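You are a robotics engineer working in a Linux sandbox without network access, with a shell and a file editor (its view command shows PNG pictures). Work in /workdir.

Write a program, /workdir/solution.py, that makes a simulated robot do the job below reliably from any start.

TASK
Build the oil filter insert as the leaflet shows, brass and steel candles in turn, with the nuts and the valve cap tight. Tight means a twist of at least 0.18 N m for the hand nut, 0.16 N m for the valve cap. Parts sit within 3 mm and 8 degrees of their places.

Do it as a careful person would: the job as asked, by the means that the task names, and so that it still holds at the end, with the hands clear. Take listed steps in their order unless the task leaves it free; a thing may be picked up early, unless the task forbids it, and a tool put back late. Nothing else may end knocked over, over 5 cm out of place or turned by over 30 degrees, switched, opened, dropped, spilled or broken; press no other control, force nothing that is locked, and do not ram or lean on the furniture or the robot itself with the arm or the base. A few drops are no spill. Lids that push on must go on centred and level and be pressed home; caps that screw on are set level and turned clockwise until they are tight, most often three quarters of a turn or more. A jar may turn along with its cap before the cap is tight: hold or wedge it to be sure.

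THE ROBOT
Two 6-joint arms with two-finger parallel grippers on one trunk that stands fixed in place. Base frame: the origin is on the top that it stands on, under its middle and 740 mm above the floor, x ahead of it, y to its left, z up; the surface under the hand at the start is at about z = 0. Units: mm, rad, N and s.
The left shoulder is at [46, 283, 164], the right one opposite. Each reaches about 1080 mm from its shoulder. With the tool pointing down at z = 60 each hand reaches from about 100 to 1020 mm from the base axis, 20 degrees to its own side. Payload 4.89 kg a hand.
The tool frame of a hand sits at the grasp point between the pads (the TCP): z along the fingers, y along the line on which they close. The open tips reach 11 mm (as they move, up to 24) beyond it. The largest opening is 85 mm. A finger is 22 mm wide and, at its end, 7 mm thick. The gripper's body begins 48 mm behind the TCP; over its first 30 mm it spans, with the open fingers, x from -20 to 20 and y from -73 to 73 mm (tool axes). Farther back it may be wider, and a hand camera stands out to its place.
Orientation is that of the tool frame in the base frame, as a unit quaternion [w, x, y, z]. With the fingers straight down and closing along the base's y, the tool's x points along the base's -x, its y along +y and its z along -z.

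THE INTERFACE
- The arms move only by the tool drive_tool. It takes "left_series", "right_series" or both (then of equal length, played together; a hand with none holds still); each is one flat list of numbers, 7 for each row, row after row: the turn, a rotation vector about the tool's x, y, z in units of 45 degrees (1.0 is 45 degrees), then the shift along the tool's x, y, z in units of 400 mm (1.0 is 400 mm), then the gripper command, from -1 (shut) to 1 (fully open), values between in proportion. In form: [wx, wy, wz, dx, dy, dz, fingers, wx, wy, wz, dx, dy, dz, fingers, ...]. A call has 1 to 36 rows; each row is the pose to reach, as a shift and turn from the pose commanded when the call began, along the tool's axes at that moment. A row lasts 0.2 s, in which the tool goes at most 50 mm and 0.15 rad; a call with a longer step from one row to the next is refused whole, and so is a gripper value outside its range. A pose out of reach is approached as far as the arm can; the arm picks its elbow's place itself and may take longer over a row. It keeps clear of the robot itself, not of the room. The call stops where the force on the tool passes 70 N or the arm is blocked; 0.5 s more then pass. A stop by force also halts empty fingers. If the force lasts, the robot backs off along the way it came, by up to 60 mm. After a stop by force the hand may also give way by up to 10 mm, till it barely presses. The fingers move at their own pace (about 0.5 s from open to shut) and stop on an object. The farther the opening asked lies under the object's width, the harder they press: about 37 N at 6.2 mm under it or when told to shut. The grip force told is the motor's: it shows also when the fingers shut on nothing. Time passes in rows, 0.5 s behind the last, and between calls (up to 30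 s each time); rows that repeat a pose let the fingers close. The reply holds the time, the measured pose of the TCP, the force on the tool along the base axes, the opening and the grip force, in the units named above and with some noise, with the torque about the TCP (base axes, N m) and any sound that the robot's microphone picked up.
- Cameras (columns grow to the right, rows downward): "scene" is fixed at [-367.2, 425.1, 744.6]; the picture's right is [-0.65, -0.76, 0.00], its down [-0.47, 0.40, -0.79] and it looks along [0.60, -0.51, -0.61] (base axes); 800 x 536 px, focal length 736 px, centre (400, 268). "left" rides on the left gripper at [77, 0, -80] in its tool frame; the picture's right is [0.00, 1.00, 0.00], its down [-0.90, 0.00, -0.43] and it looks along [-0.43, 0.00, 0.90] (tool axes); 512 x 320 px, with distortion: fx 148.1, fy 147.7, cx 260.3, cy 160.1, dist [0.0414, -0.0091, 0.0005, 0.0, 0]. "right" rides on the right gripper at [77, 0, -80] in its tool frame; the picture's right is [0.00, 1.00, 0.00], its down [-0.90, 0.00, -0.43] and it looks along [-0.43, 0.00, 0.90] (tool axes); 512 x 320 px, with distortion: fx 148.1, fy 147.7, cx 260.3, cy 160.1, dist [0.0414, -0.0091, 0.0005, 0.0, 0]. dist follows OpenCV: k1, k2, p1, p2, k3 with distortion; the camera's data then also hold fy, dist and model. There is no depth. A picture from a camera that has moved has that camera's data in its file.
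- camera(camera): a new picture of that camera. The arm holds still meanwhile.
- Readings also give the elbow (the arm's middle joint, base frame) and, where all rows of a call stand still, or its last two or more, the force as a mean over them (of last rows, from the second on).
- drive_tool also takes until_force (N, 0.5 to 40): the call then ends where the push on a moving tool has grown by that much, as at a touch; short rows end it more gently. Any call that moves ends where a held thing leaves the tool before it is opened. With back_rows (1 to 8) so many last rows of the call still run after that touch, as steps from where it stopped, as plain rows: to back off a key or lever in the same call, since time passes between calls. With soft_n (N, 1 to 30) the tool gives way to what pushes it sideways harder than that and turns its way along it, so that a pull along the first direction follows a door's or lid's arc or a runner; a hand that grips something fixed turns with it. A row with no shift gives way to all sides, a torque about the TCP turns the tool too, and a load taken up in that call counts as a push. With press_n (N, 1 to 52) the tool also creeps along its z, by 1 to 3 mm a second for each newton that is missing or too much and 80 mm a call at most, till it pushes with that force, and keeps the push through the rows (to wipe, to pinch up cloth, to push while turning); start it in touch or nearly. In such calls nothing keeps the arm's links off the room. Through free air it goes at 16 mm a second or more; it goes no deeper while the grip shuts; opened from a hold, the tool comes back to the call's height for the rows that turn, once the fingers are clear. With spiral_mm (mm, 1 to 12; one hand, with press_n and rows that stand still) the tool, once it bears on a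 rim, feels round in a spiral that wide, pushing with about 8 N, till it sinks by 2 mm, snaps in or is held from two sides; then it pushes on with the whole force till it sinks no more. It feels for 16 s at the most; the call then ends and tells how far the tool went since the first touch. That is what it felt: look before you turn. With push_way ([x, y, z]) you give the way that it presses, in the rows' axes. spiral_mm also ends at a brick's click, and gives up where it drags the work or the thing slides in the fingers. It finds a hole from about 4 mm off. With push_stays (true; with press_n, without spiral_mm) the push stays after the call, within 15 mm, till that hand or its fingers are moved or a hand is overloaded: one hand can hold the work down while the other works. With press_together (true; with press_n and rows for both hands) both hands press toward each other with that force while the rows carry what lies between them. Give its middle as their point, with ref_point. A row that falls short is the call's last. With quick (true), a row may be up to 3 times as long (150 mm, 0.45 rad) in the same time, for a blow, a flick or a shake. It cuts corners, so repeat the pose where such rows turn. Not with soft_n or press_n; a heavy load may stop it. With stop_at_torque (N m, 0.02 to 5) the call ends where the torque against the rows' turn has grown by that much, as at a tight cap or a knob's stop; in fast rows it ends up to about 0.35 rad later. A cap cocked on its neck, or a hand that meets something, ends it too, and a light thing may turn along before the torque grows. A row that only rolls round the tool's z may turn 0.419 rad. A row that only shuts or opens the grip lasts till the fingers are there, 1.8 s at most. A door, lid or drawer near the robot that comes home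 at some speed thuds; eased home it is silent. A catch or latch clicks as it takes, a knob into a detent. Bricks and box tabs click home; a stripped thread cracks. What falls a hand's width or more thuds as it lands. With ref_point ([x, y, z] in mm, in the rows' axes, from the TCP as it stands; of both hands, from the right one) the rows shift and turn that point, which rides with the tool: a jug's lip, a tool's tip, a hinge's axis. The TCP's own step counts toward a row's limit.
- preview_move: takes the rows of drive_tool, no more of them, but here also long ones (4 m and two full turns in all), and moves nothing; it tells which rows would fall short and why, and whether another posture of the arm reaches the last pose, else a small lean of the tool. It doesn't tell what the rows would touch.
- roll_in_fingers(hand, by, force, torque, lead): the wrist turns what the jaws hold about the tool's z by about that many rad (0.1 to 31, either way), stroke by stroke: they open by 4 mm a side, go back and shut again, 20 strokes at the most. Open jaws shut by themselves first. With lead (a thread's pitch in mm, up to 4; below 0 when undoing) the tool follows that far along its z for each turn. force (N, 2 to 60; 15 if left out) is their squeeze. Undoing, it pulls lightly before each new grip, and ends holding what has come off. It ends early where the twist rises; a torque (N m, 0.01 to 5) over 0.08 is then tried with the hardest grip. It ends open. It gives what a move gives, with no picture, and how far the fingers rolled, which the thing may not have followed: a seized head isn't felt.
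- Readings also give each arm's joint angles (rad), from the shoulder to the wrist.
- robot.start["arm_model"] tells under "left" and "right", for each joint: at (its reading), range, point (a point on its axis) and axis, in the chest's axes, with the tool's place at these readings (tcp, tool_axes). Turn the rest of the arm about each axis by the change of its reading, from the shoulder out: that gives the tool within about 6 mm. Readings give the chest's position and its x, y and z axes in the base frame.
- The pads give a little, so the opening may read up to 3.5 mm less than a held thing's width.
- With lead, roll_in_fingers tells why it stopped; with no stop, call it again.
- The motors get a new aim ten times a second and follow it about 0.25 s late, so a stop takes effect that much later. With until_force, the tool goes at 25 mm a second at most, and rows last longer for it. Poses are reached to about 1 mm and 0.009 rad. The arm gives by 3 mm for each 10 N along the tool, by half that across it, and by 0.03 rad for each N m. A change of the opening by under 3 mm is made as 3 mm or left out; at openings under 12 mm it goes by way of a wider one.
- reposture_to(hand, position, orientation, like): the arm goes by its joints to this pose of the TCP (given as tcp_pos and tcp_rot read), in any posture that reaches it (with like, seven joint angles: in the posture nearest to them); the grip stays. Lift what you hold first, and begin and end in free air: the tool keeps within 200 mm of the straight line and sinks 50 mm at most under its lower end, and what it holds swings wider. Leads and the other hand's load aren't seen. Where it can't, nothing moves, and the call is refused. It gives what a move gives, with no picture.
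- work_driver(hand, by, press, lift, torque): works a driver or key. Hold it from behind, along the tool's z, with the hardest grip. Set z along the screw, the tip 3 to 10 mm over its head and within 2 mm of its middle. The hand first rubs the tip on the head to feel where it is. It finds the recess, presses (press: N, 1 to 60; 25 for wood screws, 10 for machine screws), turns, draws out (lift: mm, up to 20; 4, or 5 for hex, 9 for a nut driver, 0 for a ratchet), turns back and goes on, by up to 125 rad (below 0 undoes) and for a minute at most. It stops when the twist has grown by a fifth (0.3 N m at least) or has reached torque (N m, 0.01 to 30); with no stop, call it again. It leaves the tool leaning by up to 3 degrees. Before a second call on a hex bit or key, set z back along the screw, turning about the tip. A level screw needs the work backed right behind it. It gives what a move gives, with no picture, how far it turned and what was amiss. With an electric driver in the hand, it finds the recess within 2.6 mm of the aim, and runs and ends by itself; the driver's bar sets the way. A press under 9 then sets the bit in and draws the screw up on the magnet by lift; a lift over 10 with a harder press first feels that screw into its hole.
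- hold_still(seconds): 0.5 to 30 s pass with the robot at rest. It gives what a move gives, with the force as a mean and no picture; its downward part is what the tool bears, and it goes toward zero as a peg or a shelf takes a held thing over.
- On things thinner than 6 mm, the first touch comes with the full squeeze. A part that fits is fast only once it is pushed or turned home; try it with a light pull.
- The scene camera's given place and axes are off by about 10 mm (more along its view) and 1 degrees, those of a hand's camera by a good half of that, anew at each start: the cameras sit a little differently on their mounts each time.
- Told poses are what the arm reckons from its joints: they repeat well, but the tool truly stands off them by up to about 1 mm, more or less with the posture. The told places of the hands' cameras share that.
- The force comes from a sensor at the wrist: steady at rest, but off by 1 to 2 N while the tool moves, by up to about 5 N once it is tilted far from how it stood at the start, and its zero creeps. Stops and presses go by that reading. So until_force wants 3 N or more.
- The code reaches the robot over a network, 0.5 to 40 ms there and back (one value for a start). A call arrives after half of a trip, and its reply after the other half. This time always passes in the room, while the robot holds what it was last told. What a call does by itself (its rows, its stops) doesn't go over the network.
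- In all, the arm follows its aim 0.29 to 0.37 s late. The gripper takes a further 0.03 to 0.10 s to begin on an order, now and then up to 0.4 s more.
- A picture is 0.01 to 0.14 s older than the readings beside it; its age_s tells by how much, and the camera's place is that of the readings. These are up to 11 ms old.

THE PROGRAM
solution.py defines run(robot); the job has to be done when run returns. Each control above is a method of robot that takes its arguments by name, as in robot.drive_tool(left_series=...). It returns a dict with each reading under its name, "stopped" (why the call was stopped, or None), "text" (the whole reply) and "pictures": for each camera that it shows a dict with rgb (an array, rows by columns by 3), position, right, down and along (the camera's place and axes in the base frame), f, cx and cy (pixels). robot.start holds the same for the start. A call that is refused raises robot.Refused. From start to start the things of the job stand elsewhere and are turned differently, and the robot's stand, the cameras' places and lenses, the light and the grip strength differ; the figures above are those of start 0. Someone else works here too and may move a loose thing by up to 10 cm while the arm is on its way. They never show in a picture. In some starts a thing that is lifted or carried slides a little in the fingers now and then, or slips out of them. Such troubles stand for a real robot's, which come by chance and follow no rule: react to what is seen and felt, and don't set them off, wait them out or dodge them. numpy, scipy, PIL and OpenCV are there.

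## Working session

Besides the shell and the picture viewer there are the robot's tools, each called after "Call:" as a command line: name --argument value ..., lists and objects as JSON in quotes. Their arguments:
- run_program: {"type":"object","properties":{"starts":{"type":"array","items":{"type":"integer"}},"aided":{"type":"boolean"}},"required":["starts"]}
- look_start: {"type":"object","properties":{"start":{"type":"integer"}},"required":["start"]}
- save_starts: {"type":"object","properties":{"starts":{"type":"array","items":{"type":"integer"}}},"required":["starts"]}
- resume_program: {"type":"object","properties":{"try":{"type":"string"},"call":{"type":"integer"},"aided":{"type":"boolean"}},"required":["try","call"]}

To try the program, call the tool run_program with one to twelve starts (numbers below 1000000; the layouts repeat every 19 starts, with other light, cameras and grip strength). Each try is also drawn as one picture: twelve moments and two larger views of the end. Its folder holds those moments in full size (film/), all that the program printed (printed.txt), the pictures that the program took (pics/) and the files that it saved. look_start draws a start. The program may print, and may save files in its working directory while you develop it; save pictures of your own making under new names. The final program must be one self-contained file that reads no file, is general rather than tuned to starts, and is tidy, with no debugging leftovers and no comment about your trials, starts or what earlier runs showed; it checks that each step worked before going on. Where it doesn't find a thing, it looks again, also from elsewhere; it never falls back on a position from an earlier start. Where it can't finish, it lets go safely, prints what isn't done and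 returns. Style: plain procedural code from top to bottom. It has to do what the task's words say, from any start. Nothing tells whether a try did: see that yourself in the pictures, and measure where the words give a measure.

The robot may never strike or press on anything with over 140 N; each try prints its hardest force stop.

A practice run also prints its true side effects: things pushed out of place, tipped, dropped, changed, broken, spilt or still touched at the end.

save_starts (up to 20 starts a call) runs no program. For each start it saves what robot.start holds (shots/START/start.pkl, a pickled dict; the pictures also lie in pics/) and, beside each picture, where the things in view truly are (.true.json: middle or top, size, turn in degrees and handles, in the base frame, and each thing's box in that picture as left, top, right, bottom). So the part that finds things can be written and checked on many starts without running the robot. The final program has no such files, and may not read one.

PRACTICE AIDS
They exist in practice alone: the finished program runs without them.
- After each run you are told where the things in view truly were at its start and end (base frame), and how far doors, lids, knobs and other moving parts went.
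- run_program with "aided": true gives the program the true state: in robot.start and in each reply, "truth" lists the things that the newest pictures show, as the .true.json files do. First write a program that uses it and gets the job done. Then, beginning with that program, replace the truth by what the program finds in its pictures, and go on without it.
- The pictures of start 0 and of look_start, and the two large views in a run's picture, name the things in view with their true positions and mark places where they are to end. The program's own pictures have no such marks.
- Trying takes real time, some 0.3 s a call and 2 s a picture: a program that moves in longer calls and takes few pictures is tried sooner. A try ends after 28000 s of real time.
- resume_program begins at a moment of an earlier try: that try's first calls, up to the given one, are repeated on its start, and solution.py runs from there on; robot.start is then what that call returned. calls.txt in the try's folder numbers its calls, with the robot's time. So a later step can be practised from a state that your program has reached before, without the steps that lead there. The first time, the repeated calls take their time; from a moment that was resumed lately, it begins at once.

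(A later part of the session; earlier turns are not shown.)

View /tmp/ends.png

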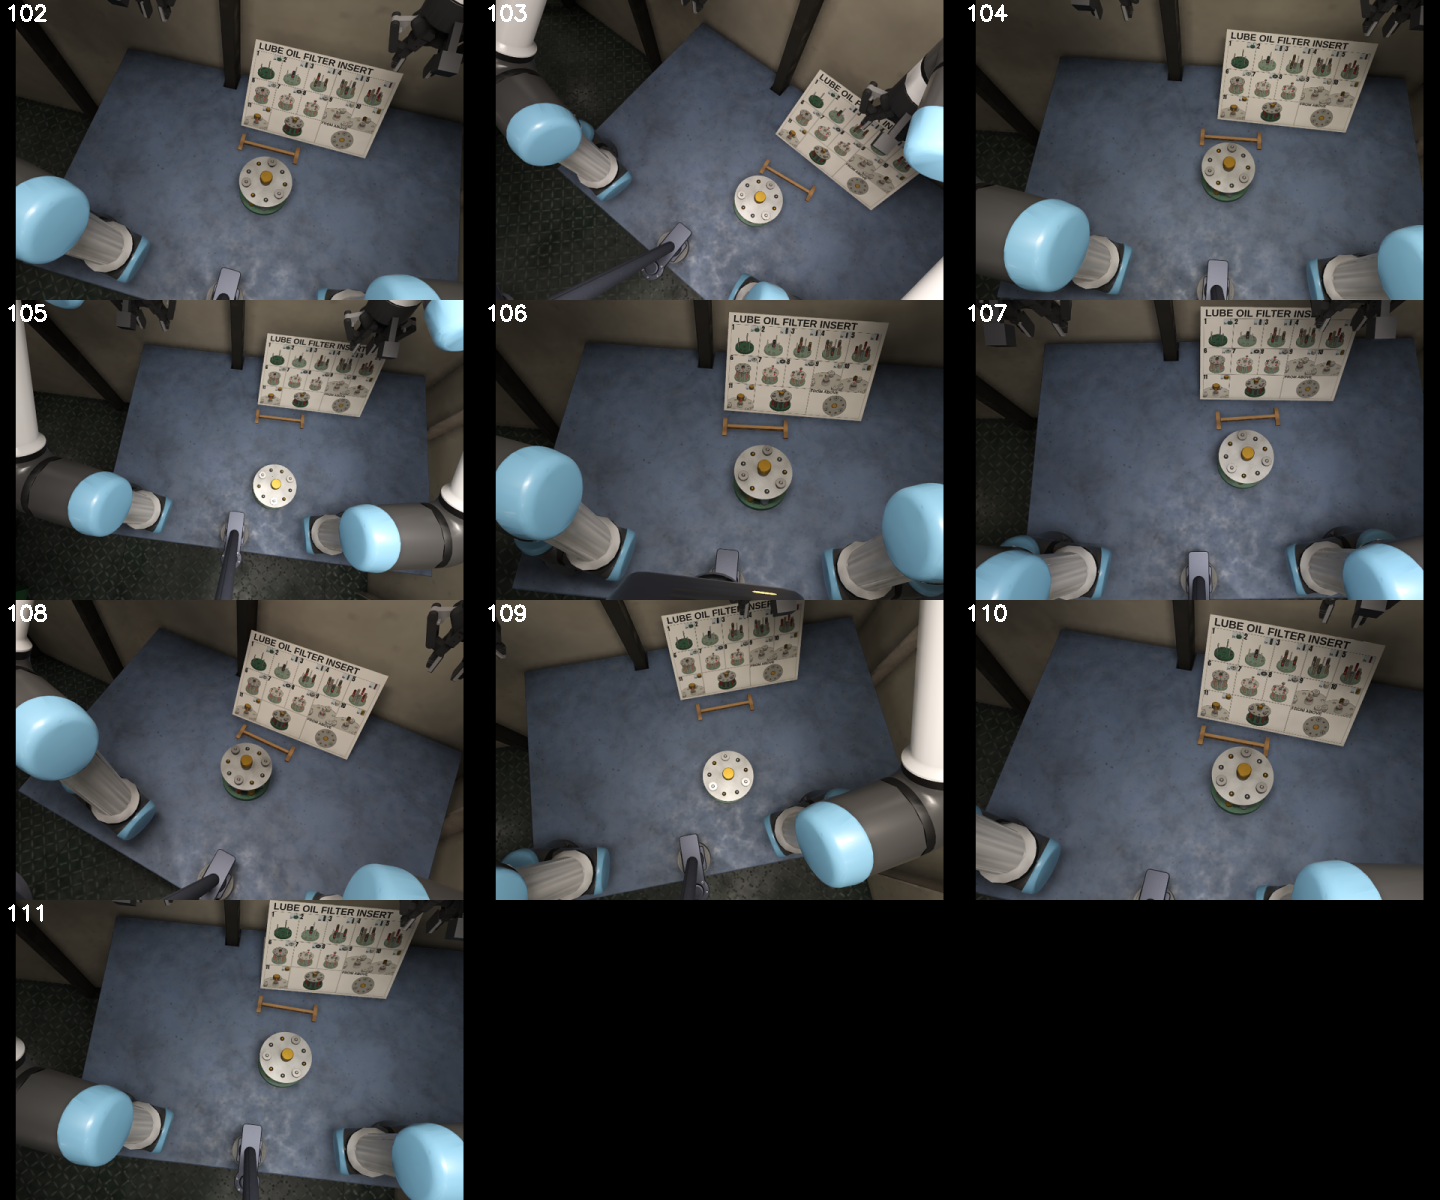

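```bash
cd /workdir; python3 - <<'E'
import glob, cv2, numpy as np, re, os
rows=[]
for s in range(102,112):
    calls=[l.split() for l in open(f'runs/051_start{s}/calls.txt') if l[0].isdigit()]
    seq=''.join({'camera':'c','preview_move':'p','drive_tool':'d'}.get(c[3],'?') for c in calls)
    pics=[p for p in sorted(glob.glob(f'runs/051_start{s}/pics/*.png')) if not os.path.basename(p).startswith('000_')]
    assert len(pics)==seq.count('c')
    for m in re.finditer(r'(p+d+c){3,}',seq):
        if m.start()<80: continue
        k=seq[:m.start()].count('c')
        print(s,m.start()+1,re.sub('p+','p',seq[m.start()-28:m.start()]))
        row=[]
        for p in (pics[k-2],pics[k-1],pics[k],pics[k+2]):
            im=cv2.imread(p)[0:270,66:456]; im=(255*(im/255.)**0.75).astype(np.uint8)
            cv2.putText(im,f'{s} {os.path.basename(p)[:-4]}',(5,15),0,0.5,(0,255,255),1); row.append(im)
        rows.append(np.hstack(row))
for i in range(0,len(rows),6): cv2.imwrite(f'/tmp/ev{i//6}.png',np.vstack(rows[i:i+6]))
print(len(rows))
E
```

```text
103 289 ddddcdpdcdcdddpdddddpdcdcddd
103 600 dddpdcdcdddpdcdddddcpdcdcddd
104 273 ddcpdcdcdddpdcddddddcpdcdddd
104 308 dcpdcpdcdcdddpdddddpdcdcddd
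105 145 cdcdddpdcdcdddddcpdcdcdddddd
105 168 dddddpdcpdcpdcpdcpdcdcdddddd
106 108 cdcdddpdcdcdddddcpdcdcdddddd
106 521 ddddddddddddcdpdcdcdddpddddd
106 541 ddpdddddpdcpdcpdcpdcpdcdcddd
107 275 cpdcdcdddpdcddddddcdpdcdcddd
107 304 ddddcpdcpdcpdcpdcpdcdcdddddd
107 532 dddddddddddcpdcdcdddpddddd
107 685 dddpdcdddddcpdpdcdcdddpddddd
108 605 ddddddddddddddpdcdcdddpddddd
108 648 dcdddpdcdddddcpdcdcdddpddddd
109 510 dddddddddddddcpdcdcdddpddddd
109 617 ddddpdcdddddddpdcdcdddpddddd
109 635 cdddpdddddpdcpdcpdcpdcpdcddd
109 706 cdcdddpdcdddddcpdcdcdddpddcd
109 747 dcpdcpdcpdcpdcdcdddpddddd
109 774 dpdcpdcpdcpdcpddcdcdddpddddd
110 89 dpdcpdcpdcpdcpdcdpdcdcdddddd
110 298 cpdcdcdddpdcddddddcdpdcdcddd
23
```

View /tmp/ev0.png

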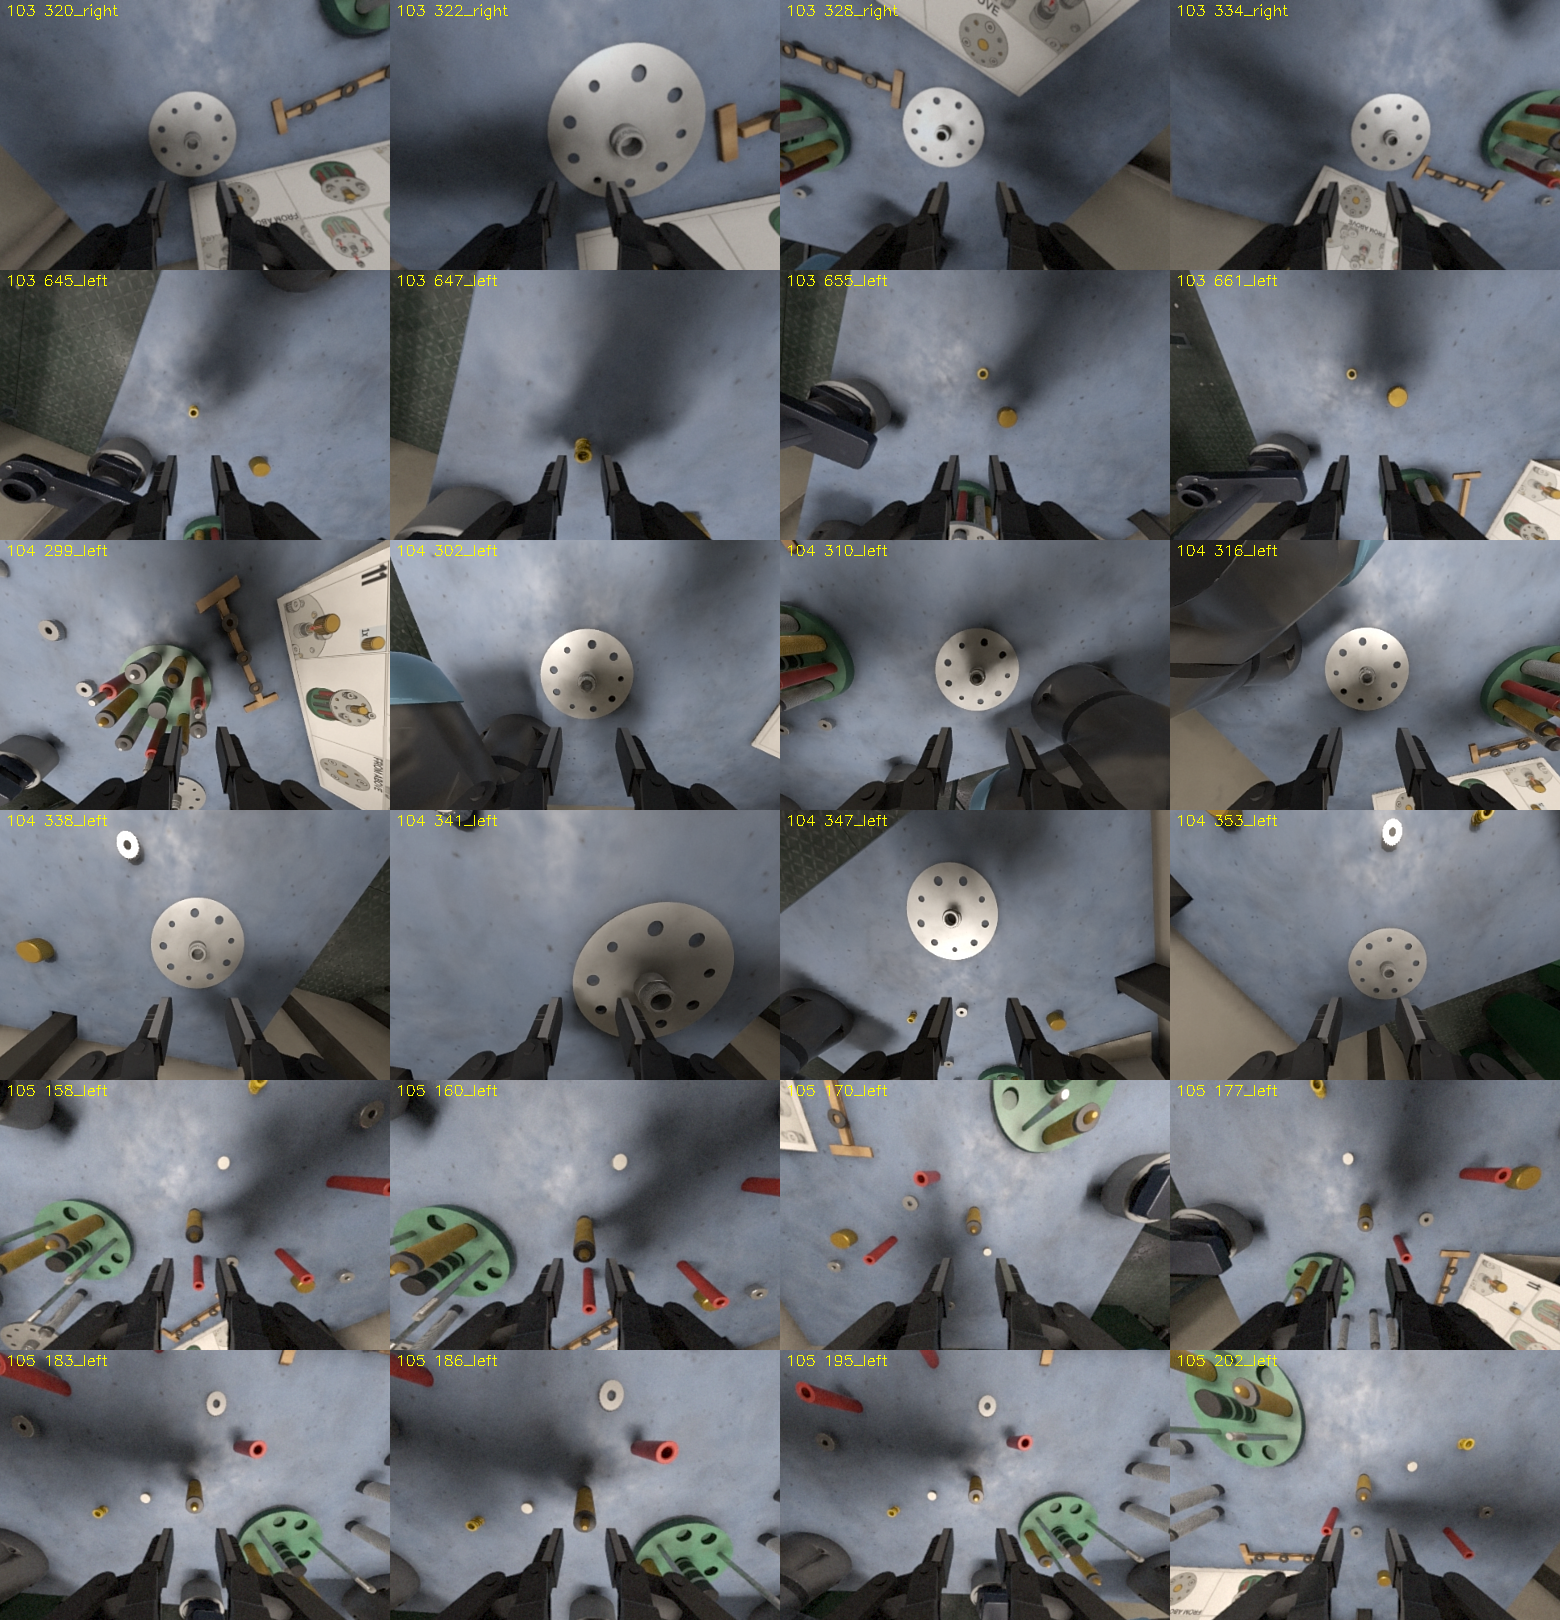

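View /tmp/ev1.png

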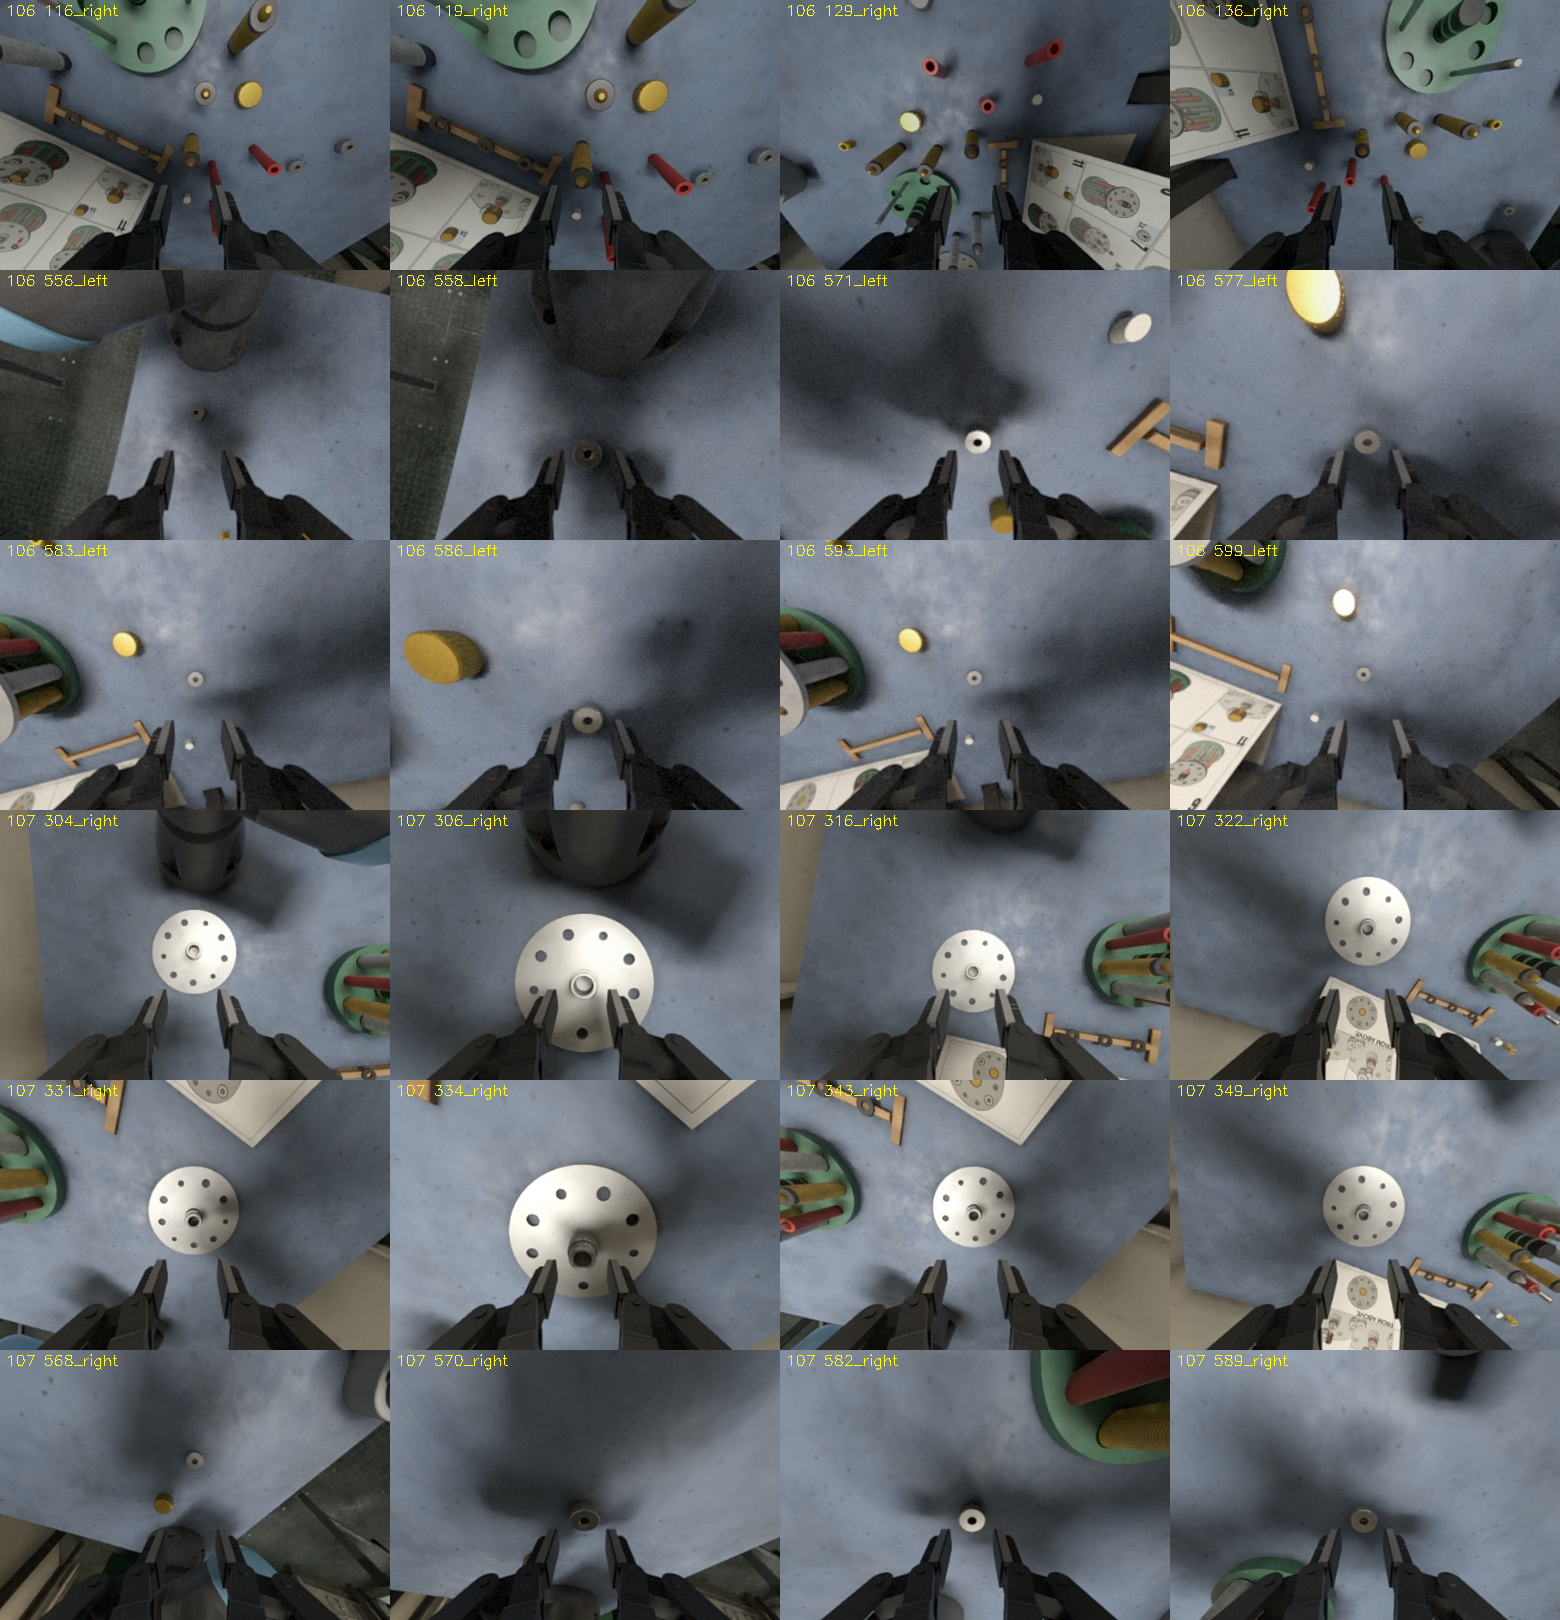

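View /tmp/ev2.png

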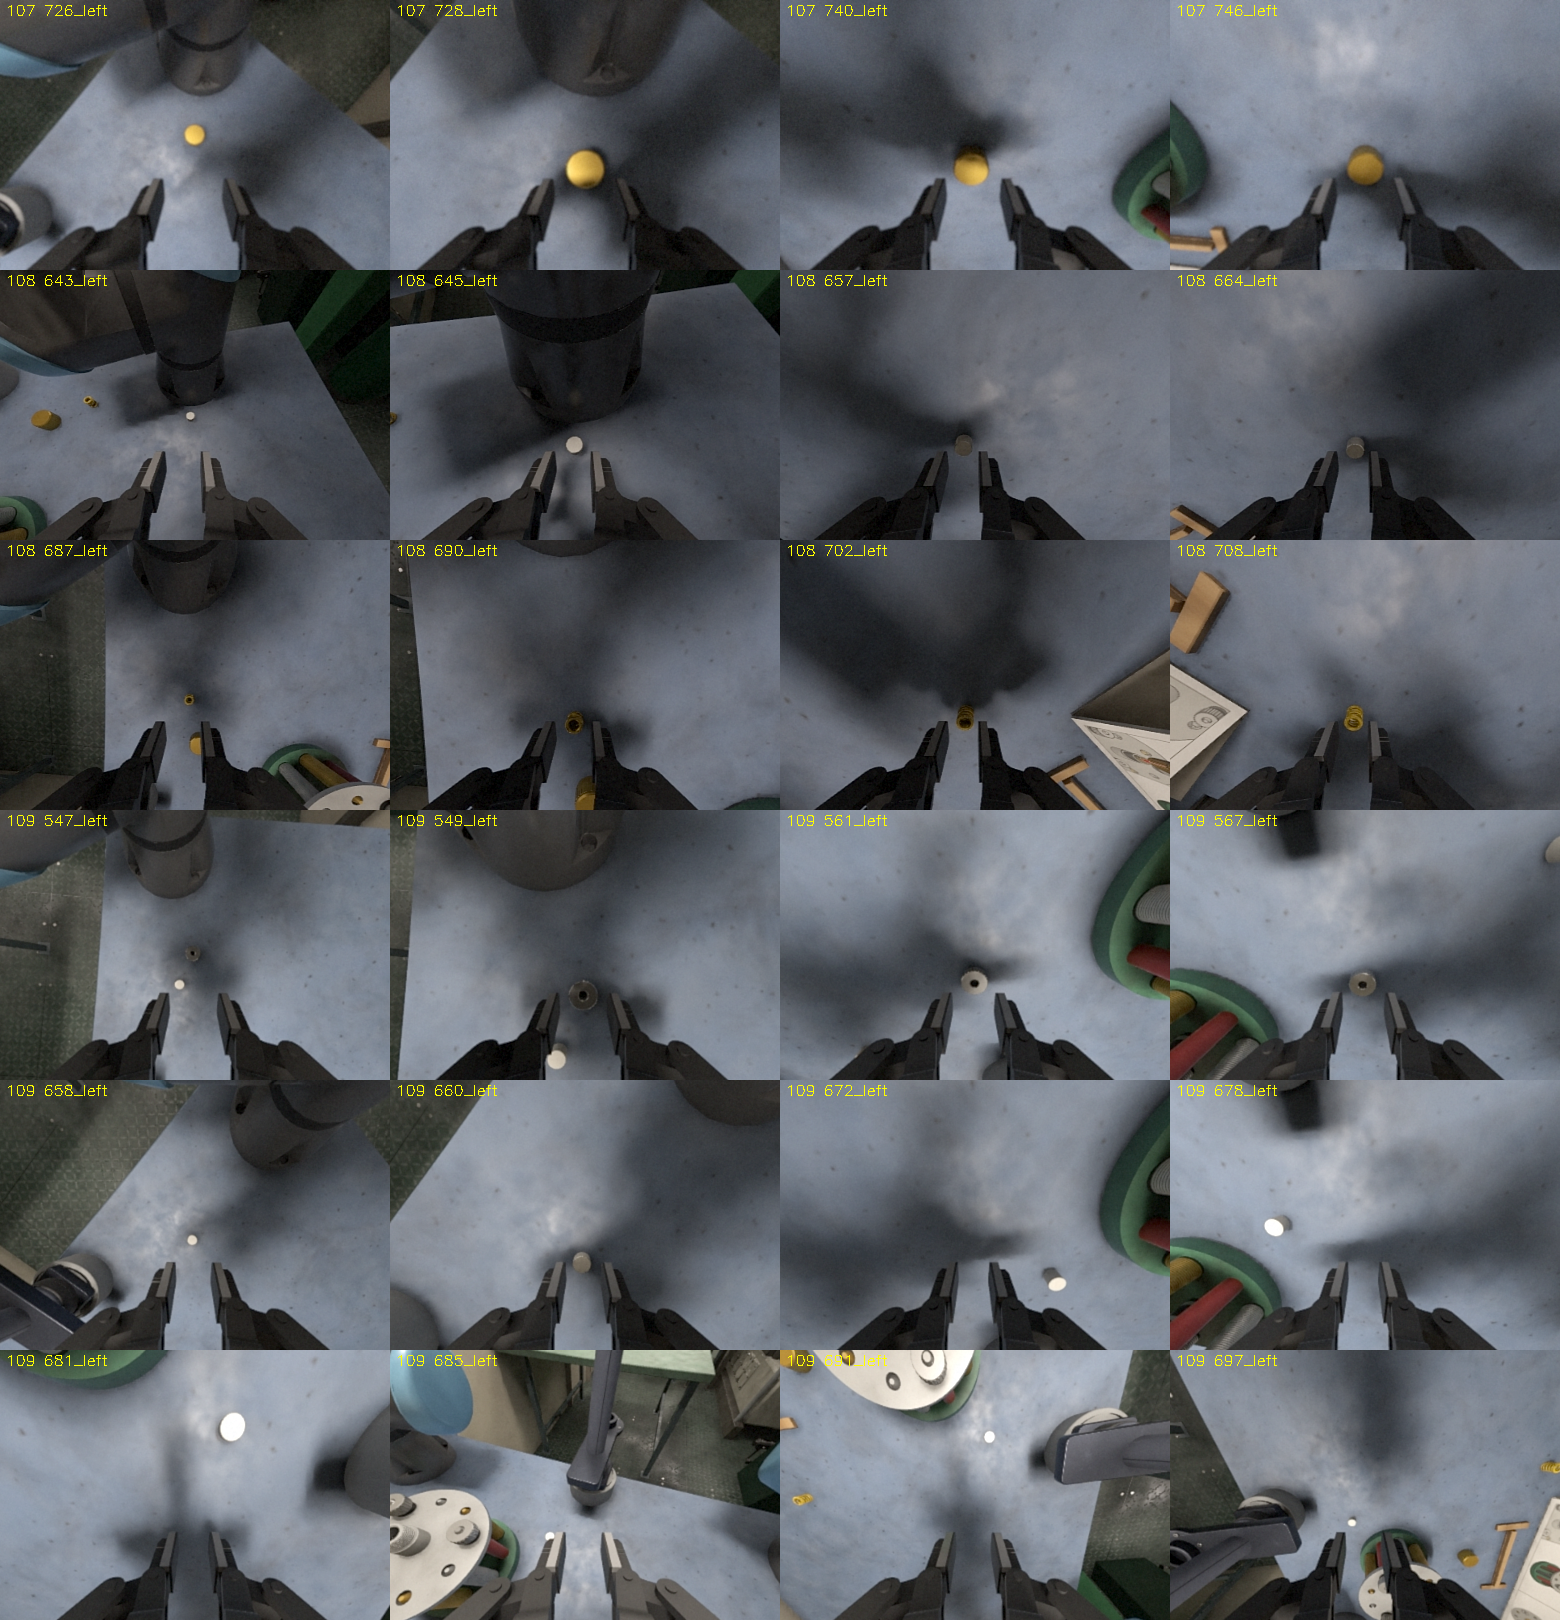

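View /tmp/ev3.png

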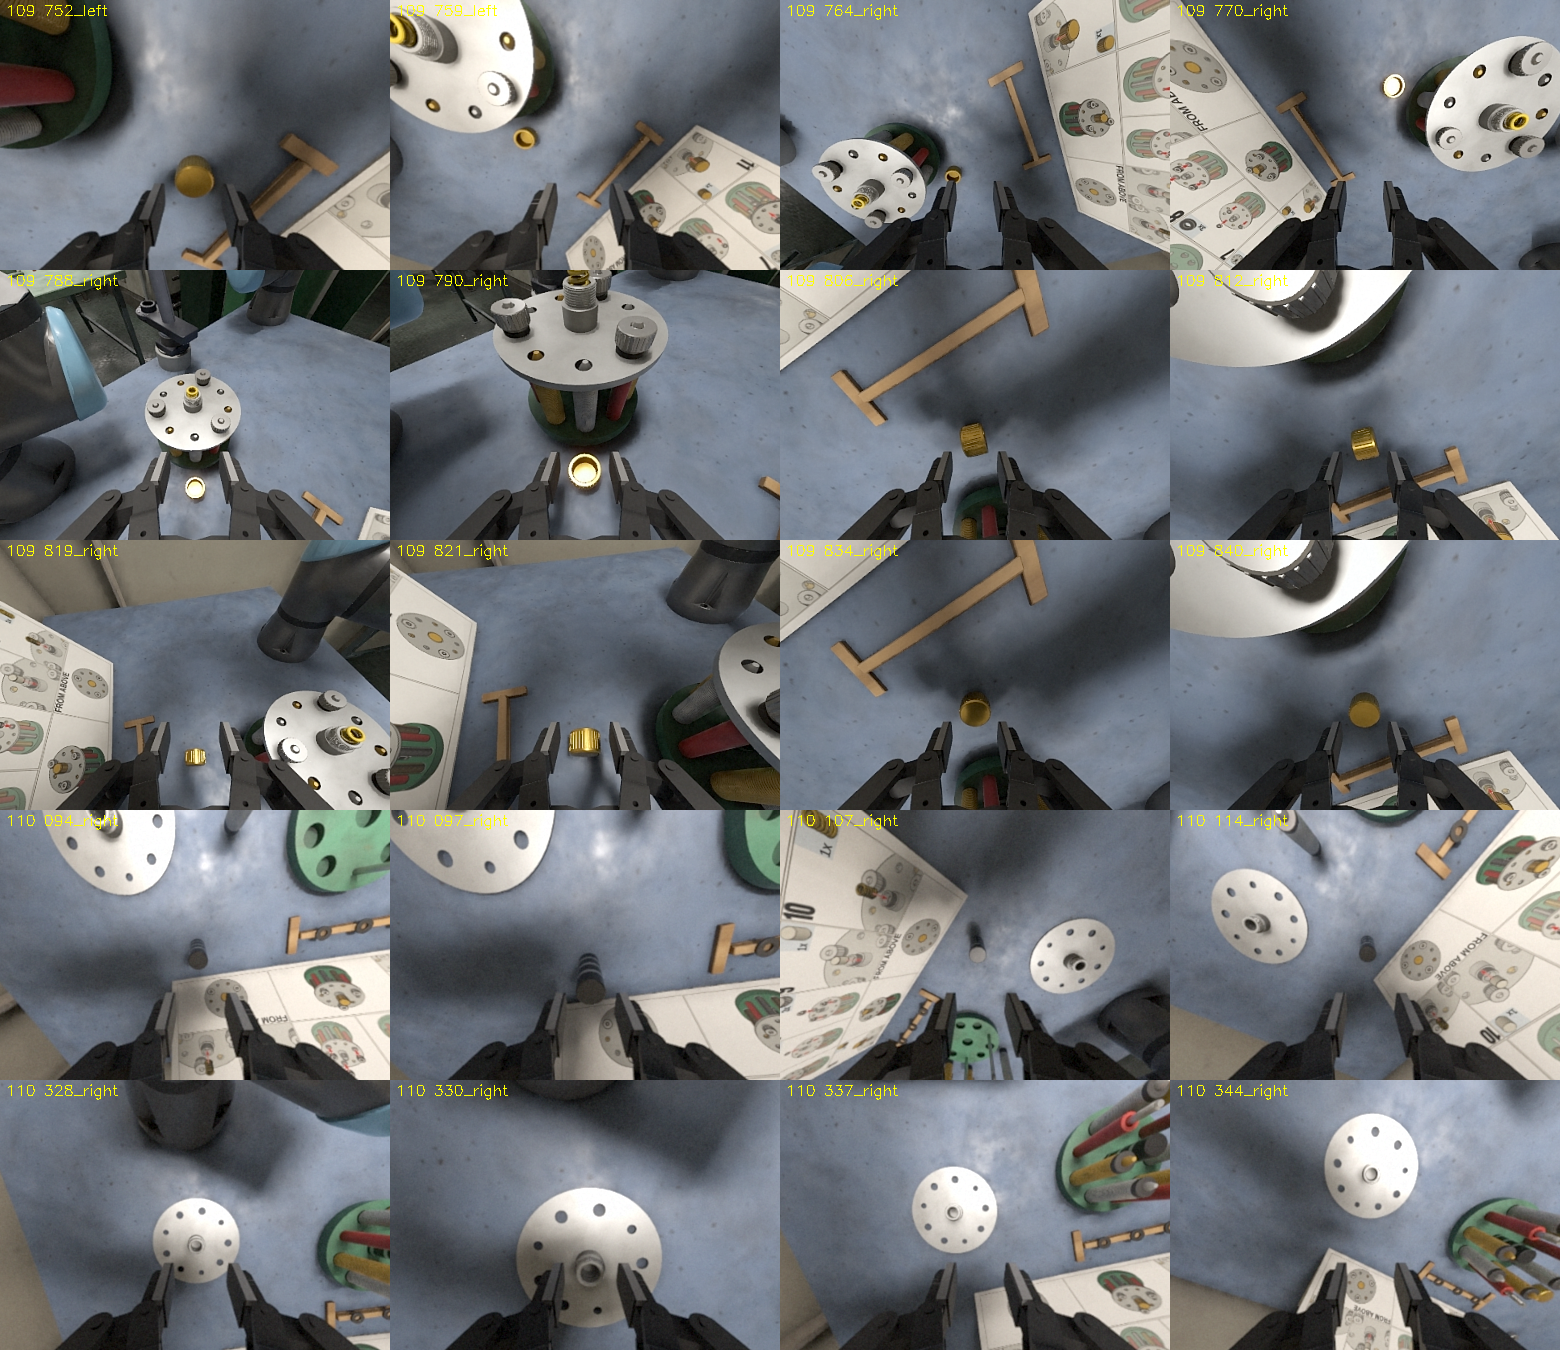

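```bash
cd /workdir; python3 - <<'E'
import re
for s in range(102,112):
    calls=[l.split() for l in open(f'runs/051_start{s}/calls.txt') if l[0].isdigit()]
    seq=''.join({'camera':'c','preview_move':'p','drive_tool':'d'}.get(c[3],'?') for c in calls)
    t=[float(c[1]) for c in calls]
    for m in re.finditer(r'(p+d+c){3,}',seq):
        if m.start()<80: continue
        a=seq.rfind('c',0,m.start()); b=seq.find('c',m.start())
        print(s,m.start()+1,' '.join(seq[i]+('%.1f'%(t[i]-t[i-1]) if seq[i]=='d' else '') for i in range(a,b+1)))
    print(s,open(f'runs/051_start{s}/printed.txt').read().strip())
E
python3 - <<'E'
import numpy as np
# end truth of run 051: base x, y, turn; brass; steel; nuts; cap
R={102:((332,-28,-96),[(337,-83),(282,-3),(379,4)],[(278,-42),(371,-68),(347,26)],[(388,-33),(300,-73),(309,23)],(332,-28)),
103:((283,-122,-92),[(231,-100),(327,-88),(290,-177)],[(295,-67),(324,-159),(229,-139)],[(257,-72),(253,-169),(339,-124)],(283,-121)),
104:((330,-14,-98),[(281,13),(332,-70),(378,16)],[(368,-55),(347,39),(276,-26)],[(309,38),(386,-21),(296,-58)],(331,-14)),
105:((180,-120,90),[(170,-65),(137,-156)],[(137,-84),(233,-102),(169,-175)],[(208,-72),(124,-120),(208,-169)],(179,-120)),
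106:((284,-74,-97),[(287,-130),(234,-48),(330,-43)],[(322,-114),(300,-20),(229,-86)],[(261,-22),(339,-80),(250,-118)],(284,-73)),
107:((325,-136,-80),[(345,-189),(271,-127),(362,-93)],[(374,-164),(326,-80),(277,-164)],[(381,-126),(307,-189),(289,-93)],(325,-136)),
108:((319,73,94),[(373,57),(279,34),(306,127)],[(274,106),(313,18),(370,95)],[(350,26),(344,123),(263,69)],(318,73)),
109:((222,-146,-93),[(267,-112),(170,-124),(229,-201)],[(168,-163),(263,-184),(235,-91)],[(196,-96),(278,-148),(192,-193)],(222,-146)),
110:((335,-147,-89),[(283,-129),(378,-110),(346,-202)],[(379,-182),(345,-92),(284,-167)],[(307,-100),(391,-146),(308,-196)],(336,-148)),
111:((276,-76,5),[(330,-61),(262,-130),(237,-37)],[(308,-30),(220,-72),(300,-127)],[(327,-100),(271,-21),(231,-109)],(276,-76))}
for s,(b,br,st,nu,cap) in R.items():
    def off(ps,first):
        a=np.radians(b[2]+90+first+np.array([0,120,240])); q=np.c_[b[0]+56*np.cos(a),b[1]+56*np.sin(a)]
        return max(np.linalg.norm(q-p,axis=1).min() for p in ps)
    print(s,'worst mm: brass %.1f steel %.1f nuts %.1f cap %.1f'%(off(br,40),off(st,80),off(nu,0),np.hypot(cap[0]-b[0],cap[1]-b[1])))
E
grep -nE "#|\"\"\"" solution.py | grep -iE "\b(trial|run [0-9]|start [0-9]|earlier|debug|TODO)" ; cmp solution.py /tmp/solution_051.py && echo unchanged
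```

```text
102 The filter insert is built; its nuts and cap are tight.
103 289 c d1.0 d1.4 d1.5 p d4.5 c
103 600 c d1.9 d1.1 d1.3 p d2.4 d1.1 c
103 The filter insert is built; its nuts and cap are tight.
104 273 c d4.5 d0.9 d1.5 d1.2 p d4.1 c
104 308 c d0.9 d1.5 d1.5 p d4.5 c
104 The filter insert is built; its nuts and cap are tight.
105 145 c d2.9 d1.0 d1.3 d1.0 d1.5 d1.0 p d4.4 c
105 168 c d2.9 d1.0 d1.3 d1.0 d1.5 d1.0 p d1.1 c
105 The filter insert is built; its nuts and cap are tight.
106 108 c d2.9 d0.9 d1.2 d1.5 d1.4 d1.0 p d4.2 c
106 521 c d2.0 d1.0 d1.4 p d4.0 d4.0 d1.0 d1.3 d1.8 p d3.6 c
106 541 c d2.1 d0.9 d1.2 p d1.3 d1.4 c
106 The filter insert is built; its nuts and cap are tight.
107 275 c d2.7 d1.1 d1.5 p d2.7 d1.3 d1.5 d1.1 c
107 304 c d2.7 d1.3 d1.3 d1.1 d1.6 d1.4 p d1.1 c
107 532 c d2.2 d1.1 d1.2 p d3.9 d4.1 d1.1 d1.5 d1.7 p d4.5 c
107 685 c d2.5 d1.8 d1.5 p d3.5 d4.0 d1.1 d1.5 d1.7 p d4.5 c
107 The filter insert is built; its nuts and cap are tight.
108 605 c d2.2 d1.1 d1.4 p d4.2 d4.0 d1.1 d1.4 d1.6 p d4.6 c
108 648 c d1.9 d1.0 d1.2 p d4.4 d4.1 d1.0 d1.4 d1.4 p d2.8 c
108 The filter insert is built; its nuts and cap are tight.
109 510 c d2.2 d1.1 d1.5 p d3.8 d4.2 d1.1 d1.5 d1.8 p d4.5 c
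109 617 c d1.9 d1.2 d1.3 p d3.7 d4.3 d1.1 d1.5 d1.5 p d5.3 c
109 635 c d0.9 d1.2 d1.1 p d3.3 c
109 706 c d4.8 p d5.8 c
109 747 c d2.5 d1.8 d1.3 p p p p d6.5 d4.2 d1.1 d1.5 d1.6 p d3.9 c
109 774 c d2.9 d1.9 d1.3 p d5.1 d4.0 d1.2 d1.5 d1.7 p d4.0 c
109 The filter insert is built; its nuts and cap are tight.
110 89 c d2.4 d1.0 d1.3 d1.4 d1.4 d1.2 p d4.4 c
110 298 c d2.5 d1.2 d1.2 p d2.1 d1.0 c
110 The filter insert is built; its nuts and cap are tight.
111 The filter insert is built; its nuts and cap are tight.
102 worst mm: brass 1.4 steel 0.6 nuts 1.0 cap 0.0
103 worst mm: brass 1.0 steel 0.8 nuts 0.6 cap 1.0
104 worst mm: brass 0.8 steel 0.9 nuts 1.0 cap 1.0
105 worst mm: brass 0.3 steel 1.3 nuts 0.5 cap 1.0
106 worst mm: brass 1.1 steel 1.0 nuts 1.2 cap 1.0
107 worst mm: brass 1.4 steel 1.0 nuts 1.2 cap 0.0
108 worst mm: brass 0.6 steel 0.8 nuts 0.7 cap 1.0
109 worst mm: brass 0.6 steel 0.8 nuts 0.9 cap 0.0
110 worst mm: brass 1.0 steel 1.3 nuts 1.3 cap 1.4
111 worst mm: brass 0.8 steel 0.9 nuts 1.2 cap 0.0
unchanged
```

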